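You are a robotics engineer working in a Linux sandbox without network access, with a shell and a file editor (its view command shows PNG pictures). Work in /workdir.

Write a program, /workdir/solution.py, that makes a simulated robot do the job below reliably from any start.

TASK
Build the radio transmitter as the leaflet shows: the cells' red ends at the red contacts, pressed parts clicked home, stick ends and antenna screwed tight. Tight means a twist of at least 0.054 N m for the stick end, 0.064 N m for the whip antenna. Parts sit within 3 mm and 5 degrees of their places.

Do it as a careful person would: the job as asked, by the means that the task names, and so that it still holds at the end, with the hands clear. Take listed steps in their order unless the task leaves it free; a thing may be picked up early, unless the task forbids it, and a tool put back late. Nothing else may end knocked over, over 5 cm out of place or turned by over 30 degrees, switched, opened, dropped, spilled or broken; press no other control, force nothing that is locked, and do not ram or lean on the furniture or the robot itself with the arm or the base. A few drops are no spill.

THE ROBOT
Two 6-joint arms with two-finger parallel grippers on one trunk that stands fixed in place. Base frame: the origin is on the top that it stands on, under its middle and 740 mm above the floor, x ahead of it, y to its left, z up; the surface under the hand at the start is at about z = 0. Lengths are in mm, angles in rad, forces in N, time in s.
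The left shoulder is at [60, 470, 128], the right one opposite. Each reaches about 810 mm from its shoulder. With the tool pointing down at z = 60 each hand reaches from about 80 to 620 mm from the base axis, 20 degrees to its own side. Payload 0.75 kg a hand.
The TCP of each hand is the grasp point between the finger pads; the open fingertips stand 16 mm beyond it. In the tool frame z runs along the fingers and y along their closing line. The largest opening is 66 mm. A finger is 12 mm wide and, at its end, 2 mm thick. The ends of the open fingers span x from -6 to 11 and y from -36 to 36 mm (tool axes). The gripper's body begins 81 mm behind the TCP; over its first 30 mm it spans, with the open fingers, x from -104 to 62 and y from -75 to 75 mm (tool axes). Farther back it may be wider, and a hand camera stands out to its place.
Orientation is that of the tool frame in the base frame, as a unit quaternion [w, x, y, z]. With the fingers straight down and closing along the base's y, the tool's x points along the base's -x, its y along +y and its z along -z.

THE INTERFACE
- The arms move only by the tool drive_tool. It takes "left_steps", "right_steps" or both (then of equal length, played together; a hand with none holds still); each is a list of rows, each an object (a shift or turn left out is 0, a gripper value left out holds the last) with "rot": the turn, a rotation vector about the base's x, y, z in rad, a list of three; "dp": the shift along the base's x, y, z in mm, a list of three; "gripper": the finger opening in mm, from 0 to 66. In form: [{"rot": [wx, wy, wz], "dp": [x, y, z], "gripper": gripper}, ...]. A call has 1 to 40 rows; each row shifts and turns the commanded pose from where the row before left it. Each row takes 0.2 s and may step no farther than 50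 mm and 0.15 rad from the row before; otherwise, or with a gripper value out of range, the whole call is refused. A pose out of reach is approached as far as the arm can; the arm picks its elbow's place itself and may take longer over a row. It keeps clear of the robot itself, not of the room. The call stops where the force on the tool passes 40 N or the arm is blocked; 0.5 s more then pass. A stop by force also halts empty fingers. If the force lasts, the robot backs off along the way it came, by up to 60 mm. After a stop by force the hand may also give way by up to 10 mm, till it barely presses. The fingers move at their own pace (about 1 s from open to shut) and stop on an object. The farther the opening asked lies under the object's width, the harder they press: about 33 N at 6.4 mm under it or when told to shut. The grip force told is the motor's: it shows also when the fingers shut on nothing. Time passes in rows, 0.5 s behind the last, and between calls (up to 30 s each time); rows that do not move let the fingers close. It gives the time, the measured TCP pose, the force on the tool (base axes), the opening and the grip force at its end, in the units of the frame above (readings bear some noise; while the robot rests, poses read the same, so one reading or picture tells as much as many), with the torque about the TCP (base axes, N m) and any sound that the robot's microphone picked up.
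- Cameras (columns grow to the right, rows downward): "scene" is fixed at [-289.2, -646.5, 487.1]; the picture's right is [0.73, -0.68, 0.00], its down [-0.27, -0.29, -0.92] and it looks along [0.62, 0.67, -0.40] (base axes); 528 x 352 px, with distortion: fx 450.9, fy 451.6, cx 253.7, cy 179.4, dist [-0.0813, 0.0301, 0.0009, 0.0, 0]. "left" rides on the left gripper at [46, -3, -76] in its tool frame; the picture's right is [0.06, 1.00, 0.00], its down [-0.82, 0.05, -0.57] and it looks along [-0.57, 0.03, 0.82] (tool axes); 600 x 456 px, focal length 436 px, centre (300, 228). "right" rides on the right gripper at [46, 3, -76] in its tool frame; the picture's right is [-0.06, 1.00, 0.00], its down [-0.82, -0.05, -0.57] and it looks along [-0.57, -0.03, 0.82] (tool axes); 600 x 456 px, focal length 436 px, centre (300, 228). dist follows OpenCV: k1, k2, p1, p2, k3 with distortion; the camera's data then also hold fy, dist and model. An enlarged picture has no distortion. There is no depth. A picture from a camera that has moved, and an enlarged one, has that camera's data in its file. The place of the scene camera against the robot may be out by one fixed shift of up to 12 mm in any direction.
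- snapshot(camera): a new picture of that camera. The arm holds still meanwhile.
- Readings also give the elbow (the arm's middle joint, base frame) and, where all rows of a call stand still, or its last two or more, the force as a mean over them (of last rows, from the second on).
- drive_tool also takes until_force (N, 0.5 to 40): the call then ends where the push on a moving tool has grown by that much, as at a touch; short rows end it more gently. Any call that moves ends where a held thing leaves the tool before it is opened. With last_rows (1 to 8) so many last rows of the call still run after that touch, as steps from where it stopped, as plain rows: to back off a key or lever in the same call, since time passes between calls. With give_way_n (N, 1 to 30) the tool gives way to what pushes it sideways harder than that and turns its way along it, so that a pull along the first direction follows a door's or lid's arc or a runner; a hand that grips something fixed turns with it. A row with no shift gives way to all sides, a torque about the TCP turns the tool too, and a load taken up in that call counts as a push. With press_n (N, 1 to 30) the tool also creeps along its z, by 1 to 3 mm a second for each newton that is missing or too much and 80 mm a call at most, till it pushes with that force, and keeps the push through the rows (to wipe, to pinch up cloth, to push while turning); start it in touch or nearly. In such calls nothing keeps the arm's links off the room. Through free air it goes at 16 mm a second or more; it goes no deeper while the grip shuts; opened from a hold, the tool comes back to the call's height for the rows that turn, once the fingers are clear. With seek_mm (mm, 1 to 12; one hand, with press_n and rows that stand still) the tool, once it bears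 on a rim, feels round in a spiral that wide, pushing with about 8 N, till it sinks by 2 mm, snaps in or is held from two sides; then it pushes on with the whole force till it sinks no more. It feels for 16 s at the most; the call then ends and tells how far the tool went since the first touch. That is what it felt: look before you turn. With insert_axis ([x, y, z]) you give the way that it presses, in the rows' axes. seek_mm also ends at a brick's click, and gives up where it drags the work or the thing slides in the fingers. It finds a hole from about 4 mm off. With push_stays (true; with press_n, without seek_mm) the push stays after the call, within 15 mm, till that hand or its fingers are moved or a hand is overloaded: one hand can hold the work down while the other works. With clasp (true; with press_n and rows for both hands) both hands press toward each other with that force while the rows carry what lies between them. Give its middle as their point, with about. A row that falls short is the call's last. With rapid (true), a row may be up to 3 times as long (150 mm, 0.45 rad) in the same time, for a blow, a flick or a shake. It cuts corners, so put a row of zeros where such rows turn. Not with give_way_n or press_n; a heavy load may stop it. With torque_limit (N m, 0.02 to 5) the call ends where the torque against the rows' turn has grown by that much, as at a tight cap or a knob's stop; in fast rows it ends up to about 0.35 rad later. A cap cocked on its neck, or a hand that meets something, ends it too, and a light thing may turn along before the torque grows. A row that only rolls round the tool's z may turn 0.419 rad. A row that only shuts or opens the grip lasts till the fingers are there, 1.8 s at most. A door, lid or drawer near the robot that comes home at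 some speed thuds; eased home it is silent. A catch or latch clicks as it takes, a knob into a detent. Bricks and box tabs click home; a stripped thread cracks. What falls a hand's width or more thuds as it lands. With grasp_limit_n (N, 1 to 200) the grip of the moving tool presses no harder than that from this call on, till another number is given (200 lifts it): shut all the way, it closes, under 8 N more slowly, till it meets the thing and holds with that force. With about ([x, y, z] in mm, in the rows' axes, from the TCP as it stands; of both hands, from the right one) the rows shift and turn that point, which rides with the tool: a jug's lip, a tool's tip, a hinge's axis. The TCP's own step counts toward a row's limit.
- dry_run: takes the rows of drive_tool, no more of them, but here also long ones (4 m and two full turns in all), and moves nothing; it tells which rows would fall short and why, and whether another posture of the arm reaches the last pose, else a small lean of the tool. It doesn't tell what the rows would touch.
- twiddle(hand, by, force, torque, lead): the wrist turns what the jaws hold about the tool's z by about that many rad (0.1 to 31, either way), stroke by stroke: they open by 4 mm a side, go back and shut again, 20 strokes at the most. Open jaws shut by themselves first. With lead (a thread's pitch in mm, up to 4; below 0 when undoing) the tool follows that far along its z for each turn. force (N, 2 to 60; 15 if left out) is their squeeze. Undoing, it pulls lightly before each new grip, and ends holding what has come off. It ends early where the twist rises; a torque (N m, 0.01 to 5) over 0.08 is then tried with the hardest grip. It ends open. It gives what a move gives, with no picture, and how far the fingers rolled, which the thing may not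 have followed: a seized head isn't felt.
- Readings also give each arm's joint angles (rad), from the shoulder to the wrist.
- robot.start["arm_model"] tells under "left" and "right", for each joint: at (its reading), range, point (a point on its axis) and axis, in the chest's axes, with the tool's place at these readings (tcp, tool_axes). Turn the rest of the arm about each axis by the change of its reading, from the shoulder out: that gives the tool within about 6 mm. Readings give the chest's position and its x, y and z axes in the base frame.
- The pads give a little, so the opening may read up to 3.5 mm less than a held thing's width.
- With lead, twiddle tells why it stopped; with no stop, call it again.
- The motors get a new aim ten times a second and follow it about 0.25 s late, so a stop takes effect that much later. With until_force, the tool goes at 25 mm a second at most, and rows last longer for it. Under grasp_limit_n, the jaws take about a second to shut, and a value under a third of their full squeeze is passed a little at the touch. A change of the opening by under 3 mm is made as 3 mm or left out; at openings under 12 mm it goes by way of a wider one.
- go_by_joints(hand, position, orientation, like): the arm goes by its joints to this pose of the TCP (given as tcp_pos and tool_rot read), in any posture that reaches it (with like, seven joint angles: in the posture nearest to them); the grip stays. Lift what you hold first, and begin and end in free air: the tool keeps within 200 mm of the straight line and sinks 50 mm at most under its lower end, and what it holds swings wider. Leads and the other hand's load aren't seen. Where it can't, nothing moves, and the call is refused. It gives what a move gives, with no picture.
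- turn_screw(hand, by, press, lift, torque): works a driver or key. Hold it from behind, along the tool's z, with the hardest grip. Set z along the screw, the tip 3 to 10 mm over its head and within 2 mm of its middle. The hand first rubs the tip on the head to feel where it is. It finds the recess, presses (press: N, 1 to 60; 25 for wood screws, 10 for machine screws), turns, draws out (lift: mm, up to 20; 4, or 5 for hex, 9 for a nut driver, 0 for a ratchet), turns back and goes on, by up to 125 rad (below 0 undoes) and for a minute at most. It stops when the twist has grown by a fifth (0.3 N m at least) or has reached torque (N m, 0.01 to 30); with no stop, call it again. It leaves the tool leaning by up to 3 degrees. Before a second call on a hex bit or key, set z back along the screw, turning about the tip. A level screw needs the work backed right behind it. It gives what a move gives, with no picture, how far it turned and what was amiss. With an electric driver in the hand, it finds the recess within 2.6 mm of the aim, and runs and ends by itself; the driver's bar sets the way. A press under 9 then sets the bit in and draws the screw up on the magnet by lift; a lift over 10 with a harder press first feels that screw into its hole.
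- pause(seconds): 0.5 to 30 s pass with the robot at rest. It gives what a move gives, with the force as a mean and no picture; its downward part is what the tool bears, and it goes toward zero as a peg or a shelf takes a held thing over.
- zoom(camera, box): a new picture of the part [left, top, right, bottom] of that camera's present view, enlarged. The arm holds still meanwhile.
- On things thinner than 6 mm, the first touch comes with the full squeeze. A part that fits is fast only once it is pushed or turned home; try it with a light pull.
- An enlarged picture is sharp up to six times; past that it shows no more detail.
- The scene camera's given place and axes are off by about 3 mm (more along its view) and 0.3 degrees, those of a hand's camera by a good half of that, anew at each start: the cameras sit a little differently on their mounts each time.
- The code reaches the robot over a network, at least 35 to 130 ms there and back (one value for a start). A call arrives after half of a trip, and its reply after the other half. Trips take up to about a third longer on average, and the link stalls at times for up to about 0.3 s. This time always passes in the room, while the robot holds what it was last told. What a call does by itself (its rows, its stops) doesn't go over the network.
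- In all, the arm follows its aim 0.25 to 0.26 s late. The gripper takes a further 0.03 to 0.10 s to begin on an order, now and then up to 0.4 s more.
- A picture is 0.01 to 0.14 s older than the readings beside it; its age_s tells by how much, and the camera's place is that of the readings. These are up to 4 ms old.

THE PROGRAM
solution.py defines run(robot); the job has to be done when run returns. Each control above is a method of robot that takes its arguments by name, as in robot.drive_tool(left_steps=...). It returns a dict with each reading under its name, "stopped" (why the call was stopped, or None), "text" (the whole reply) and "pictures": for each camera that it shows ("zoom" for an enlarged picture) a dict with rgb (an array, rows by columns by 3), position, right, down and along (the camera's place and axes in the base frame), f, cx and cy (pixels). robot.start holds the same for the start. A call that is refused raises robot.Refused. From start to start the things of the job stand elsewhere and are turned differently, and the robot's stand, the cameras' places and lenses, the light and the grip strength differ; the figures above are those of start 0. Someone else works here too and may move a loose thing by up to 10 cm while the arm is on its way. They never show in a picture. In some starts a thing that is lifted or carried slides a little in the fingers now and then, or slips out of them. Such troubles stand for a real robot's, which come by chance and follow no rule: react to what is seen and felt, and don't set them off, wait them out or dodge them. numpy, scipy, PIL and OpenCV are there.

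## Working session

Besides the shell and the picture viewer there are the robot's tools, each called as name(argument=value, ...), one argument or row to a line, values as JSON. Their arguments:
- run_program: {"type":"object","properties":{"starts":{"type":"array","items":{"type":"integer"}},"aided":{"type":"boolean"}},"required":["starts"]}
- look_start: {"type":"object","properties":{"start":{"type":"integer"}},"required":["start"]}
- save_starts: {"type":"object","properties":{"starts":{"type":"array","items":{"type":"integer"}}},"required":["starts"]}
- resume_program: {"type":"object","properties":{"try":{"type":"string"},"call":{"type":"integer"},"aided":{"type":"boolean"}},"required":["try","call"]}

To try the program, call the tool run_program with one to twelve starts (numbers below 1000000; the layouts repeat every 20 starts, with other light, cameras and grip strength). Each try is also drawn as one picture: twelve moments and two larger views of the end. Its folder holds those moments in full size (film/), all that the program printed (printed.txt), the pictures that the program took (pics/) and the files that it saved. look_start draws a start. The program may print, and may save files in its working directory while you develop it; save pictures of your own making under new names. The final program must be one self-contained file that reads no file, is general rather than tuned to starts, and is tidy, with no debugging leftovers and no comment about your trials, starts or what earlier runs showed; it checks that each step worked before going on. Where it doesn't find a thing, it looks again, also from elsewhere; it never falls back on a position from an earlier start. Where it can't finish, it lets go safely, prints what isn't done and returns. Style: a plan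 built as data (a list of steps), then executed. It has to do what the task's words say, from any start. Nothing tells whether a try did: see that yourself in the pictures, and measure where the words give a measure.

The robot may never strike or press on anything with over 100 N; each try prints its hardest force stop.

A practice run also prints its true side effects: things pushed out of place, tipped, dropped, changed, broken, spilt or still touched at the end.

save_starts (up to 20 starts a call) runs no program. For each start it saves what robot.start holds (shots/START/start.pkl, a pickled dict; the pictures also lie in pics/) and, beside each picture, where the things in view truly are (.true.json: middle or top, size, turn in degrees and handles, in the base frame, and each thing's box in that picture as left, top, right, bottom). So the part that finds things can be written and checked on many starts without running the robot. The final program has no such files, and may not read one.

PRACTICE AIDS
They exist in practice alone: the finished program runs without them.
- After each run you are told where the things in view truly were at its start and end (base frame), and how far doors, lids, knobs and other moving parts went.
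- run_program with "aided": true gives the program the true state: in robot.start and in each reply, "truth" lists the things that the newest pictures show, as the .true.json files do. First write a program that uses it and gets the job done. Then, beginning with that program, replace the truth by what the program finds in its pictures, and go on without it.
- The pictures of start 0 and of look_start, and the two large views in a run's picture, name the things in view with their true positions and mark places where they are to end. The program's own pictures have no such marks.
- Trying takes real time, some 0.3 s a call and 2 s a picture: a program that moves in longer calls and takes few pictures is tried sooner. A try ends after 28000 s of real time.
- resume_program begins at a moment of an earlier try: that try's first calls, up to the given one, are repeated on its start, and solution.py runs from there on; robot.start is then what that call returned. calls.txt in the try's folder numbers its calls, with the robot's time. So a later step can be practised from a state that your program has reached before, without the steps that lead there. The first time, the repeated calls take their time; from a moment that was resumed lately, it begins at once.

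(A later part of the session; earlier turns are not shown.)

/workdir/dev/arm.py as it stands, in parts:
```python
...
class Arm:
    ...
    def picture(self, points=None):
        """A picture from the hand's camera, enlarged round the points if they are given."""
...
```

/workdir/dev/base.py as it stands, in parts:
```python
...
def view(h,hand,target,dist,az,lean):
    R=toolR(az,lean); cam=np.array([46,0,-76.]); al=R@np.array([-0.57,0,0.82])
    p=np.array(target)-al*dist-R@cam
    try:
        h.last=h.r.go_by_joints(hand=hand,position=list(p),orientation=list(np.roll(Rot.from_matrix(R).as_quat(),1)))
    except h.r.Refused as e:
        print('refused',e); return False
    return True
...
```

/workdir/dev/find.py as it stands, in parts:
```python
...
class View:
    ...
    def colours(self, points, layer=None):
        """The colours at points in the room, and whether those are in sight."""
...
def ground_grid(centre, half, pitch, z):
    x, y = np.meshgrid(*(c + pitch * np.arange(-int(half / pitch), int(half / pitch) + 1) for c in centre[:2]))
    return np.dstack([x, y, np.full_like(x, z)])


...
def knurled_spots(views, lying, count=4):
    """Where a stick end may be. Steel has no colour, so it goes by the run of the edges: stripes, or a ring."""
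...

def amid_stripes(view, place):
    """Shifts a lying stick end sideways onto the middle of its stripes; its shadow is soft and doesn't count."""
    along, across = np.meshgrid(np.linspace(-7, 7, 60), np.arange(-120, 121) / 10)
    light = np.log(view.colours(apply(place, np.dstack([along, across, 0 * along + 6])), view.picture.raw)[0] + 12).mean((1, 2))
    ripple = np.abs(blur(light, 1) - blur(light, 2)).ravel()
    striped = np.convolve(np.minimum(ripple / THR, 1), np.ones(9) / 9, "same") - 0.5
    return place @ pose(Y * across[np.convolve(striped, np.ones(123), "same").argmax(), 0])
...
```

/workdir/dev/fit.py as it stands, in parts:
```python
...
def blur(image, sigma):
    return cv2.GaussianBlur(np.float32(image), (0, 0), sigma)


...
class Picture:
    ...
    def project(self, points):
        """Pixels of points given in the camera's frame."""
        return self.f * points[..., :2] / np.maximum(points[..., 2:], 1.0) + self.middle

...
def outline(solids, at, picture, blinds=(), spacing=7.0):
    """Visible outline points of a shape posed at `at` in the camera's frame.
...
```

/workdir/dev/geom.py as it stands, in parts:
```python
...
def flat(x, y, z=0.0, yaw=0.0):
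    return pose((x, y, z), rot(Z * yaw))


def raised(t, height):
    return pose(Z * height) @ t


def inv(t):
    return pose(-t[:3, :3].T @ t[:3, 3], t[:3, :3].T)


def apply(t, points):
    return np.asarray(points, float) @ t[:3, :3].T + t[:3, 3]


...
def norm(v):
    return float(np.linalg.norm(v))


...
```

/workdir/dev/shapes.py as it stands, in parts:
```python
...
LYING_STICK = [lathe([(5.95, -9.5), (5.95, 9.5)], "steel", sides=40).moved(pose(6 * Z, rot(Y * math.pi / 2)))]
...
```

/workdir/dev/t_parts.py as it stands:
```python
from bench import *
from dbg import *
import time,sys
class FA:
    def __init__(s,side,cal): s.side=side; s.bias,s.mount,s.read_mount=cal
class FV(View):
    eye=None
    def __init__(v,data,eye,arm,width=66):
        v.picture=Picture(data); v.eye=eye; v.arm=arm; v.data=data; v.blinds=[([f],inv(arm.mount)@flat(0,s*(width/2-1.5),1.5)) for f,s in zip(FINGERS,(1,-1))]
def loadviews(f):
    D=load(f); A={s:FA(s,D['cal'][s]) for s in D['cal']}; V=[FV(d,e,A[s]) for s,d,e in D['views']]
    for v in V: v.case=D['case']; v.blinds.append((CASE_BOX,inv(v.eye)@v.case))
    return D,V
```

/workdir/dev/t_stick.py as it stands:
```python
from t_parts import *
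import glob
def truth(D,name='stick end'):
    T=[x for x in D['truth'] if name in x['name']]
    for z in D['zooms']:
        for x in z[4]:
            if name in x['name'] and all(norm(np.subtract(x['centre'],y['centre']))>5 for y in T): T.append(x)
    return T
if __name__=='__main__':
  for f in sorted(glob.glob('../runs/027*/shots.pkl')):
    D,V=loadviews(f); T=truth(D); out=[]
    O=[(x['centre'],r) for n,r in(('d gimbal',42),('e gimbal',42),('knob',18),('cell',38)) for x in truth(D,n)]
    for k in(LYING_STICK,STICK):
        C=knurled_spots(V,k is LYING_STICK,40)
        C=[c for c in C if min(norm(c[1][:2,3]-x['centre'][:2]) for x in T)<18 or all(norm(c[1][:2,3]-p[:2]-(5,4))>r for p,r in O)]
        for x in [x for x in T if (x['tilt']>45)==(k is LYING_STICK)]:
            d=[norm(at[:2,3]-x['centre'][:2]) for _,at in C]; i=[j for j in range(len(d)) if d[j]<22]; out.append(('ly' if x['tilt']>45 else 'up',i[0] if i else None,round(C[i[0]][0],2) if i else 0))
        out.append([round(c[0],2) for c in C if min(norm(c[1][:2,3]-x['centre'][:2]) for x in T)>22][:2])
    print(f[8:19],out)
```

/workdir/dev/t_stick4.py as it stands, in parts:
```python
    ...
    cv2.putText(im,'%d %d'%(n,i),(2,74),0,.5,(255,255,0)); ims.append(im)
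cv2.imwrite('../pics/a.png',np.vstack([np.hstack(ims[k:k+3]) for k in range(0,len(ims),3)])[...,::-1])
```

View /workdir/pics/a.png

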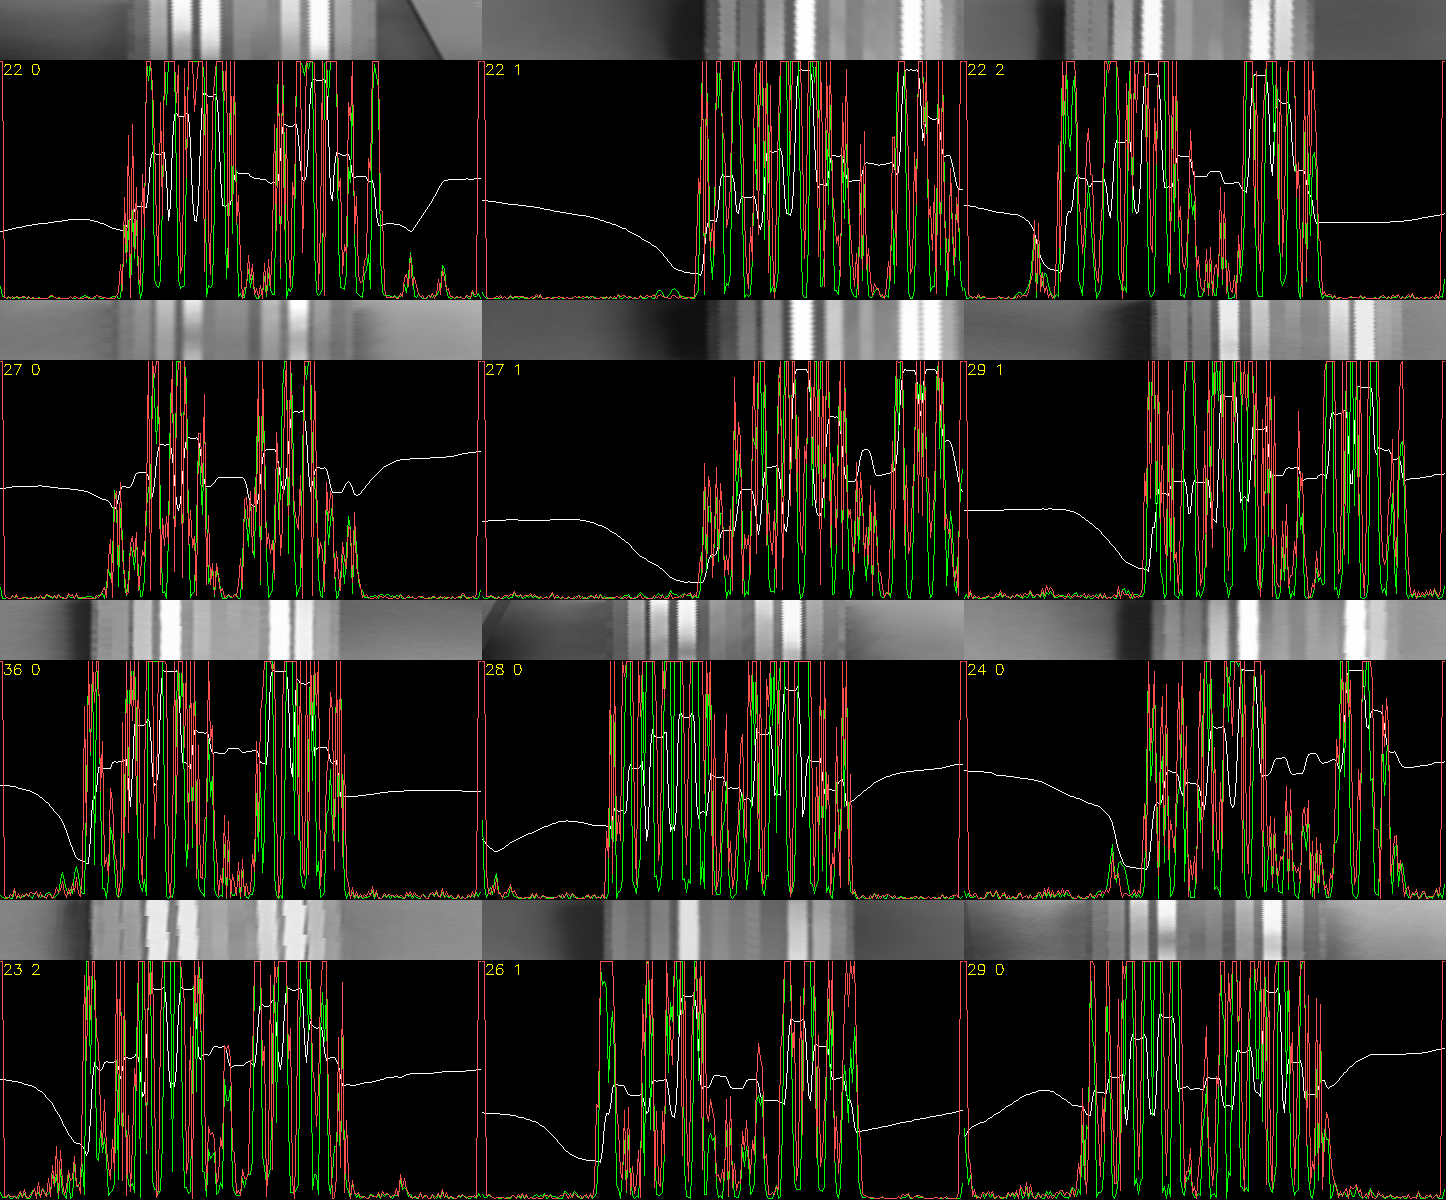

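```bash
cd /workdir/dev; python3 - <<'E'
s=open('find.py').read()
s=s[:s.index('def amid_stripes')]+'''def stripes(view, place):
    """Puts the place of a lying stick end right by its stripes, keeping its height. Gives it, and how striped it is."""
    grid = ground_grid((0, 0), 16, 0.1, 6.0)
    for stage in range(4):
        light = view.picture.colours(view.picture.project(apply(inv(view.eye) @ place, grid)), view.picture.raw).mean(-1)
        if stage % 2 == 0:
            slope = np.gradient(blur(light[100:-100, 100:-100], 1.5))
            place = place @ flat(0, 0, 0, np.angle(((slope[0] - 1j * slope[1]) ** 2).sum()) / 2)
            continue
        ripple = light - cv2.GaussianBlur(light, (1, 9), 1)
        profile = ripple[:, 100:-100].mean(1)
        row = np.convolve(np.minimum(np.abs(profile), 2.5), np.ones(127), "valid").argmax()
        ripple, profile = ripple[row:row + 127], profile[row:row + 127]
        likeness = np.clip(profile @ ripple / (profile @ profile + 1e-6), 0, 0.6) / 0.6
        column = np.convolve(likeness, np.ones(191), "valid").argmax()
        place = place @ flat(*grid[row + 63, column + 95, :2])
        grid[..., 2] += np.sqrt(np.maximum(36 - grid[..., 1] ** 2, 0))
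    inside = np.abs(np.arange(len(likeness)) - column - 95) <= 95
    covered = np.convolve(np.abs(profile) > 0.4, np.ones(7), "same") > 0
    return place, float((likeness[inside].mean() - likeness[~inside].mean()) * covered.mean())
'''
open('find.py','w').write(s)
E
cat > t_stick3.py <<'E'
from t_stick import *
ims=[]; F=[]
for f in sorted(glob.glob('../runs/027*/shots.pkl')):
  D,V=loadviews(f); A=V[0].arm; T=truth(D)
  for i,(p,data,eye,w,tr) in enumerate(D['zooms']):
    near=[x for x in T if norm(np.subtract(x['centre'][:2],p[:2])+(5,4))<25 and x['tilt']>45]
    v=FV(data,eye,A,w); k=LYING_STICK; R=[]; t=time.time()
    C=knurled_spots([v],True,2)
    if not C: continue
    p1,sc=max((stripes(v,raised(at,3)) for s,at in C),key=lambda r:r[1])
    if not near:
        if min(norm(np.subtract(x['centre'][:2],p1[:2,3])) for x in T)>20: F.append(round(sc,2))
        continue
    im=data['rgb'].copy(); at=inv(eye)@p1; P,N,a,b=outline(k.solids,at,v.picture,v.blinds,5); px=v.picture.project(apply(at,P))
    for q in px: cv2.circle(im,(int(q[0]),int(q[1])),1,(255,0,0),-1)
    c=np.clip(px.mean(0).astype(int),120,np.array(im.shape[1::-1])-120); im=np.ascontiguousarray(im[c[1]-120:c[1]+120,c[0]-120:c[0]+120]); cv2.putText(im,'%s %d %.2f'%(f[17:19],i,sc),(2,14),0,.5,(255,255,0)); ims.append(im)
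ims+=[ims[0]*0]*(-len(ims)%6); print(sorted(F)[::-1][:12])
cv2.imwrite('../pics/a.png',np.vstack([np.hstack(ims[k:k+6]) for k in range(0,len(ims),6)])[...,::-1])
E
python3 t_stick3.py
```

```text
[0.86, 0.73, 0.71, 0.7, 0.68, 0.58, 0.55, 0.51, 0.45, 0.43, 0.38, 0.37]
```

View /workdir/pics/a.png

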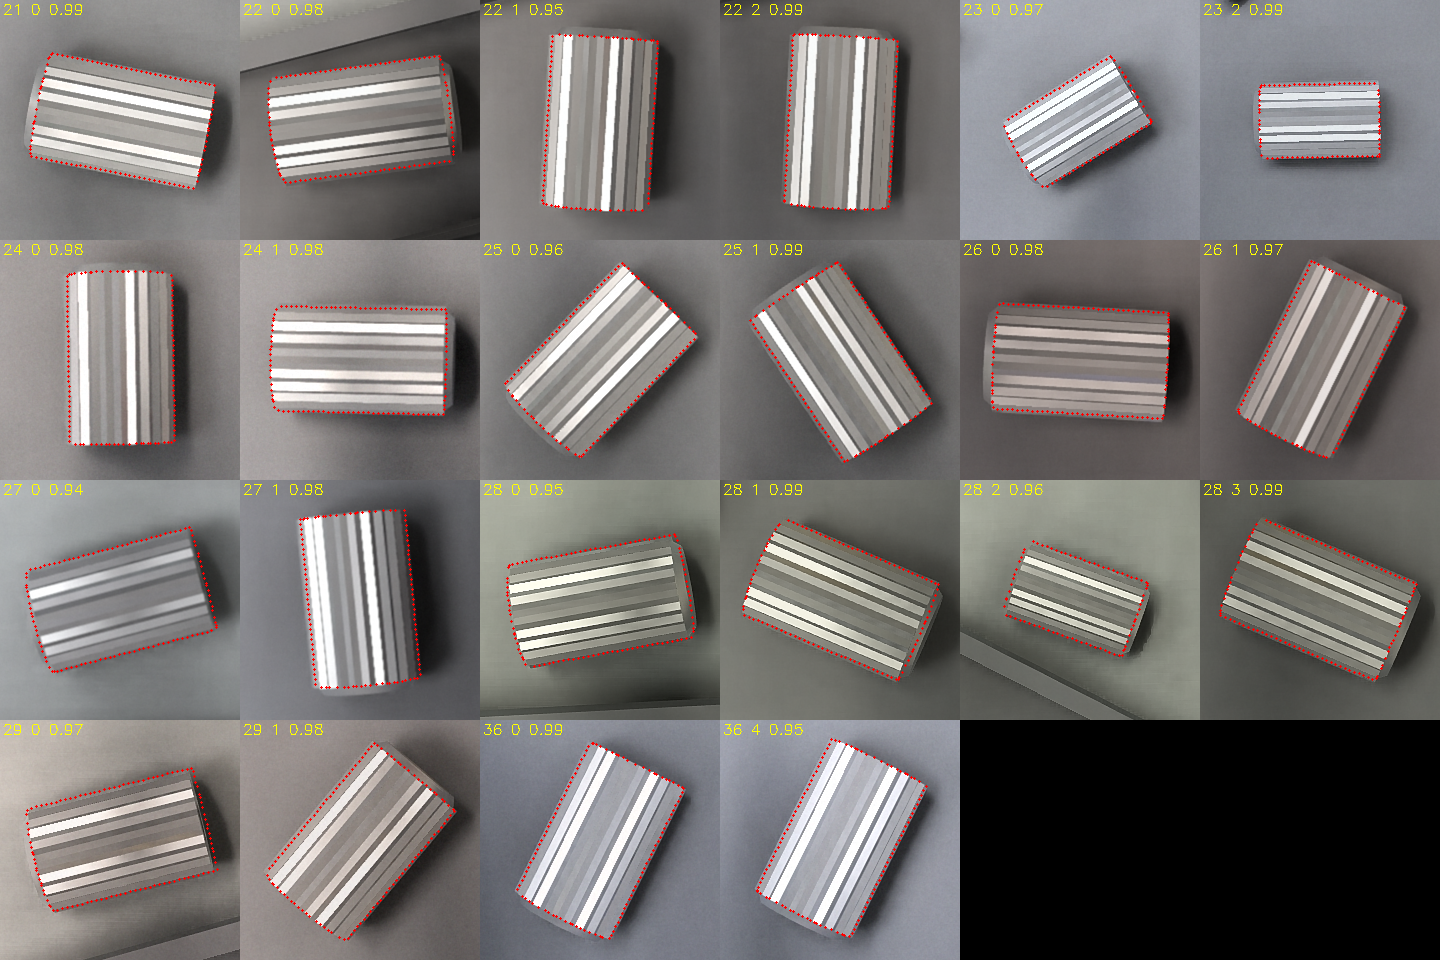

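```bash
cd /workdir/dev; sed -e 's/        if min(norm(np.subtract(x\[.centre.\]\[:2\],p1\[:2,3\])) for x in T)>20: F.append(round(sc,2))/        if not(min(norm(np.subtract(x["centre"][:2],p1[:2,3])) for x in T)>20 and sc>.42): continue/' -e 's/^        continue$/    else: continue/' t_stick3.py > t_stick5.py; python3 t_stick5.py
```

```text
[]
```

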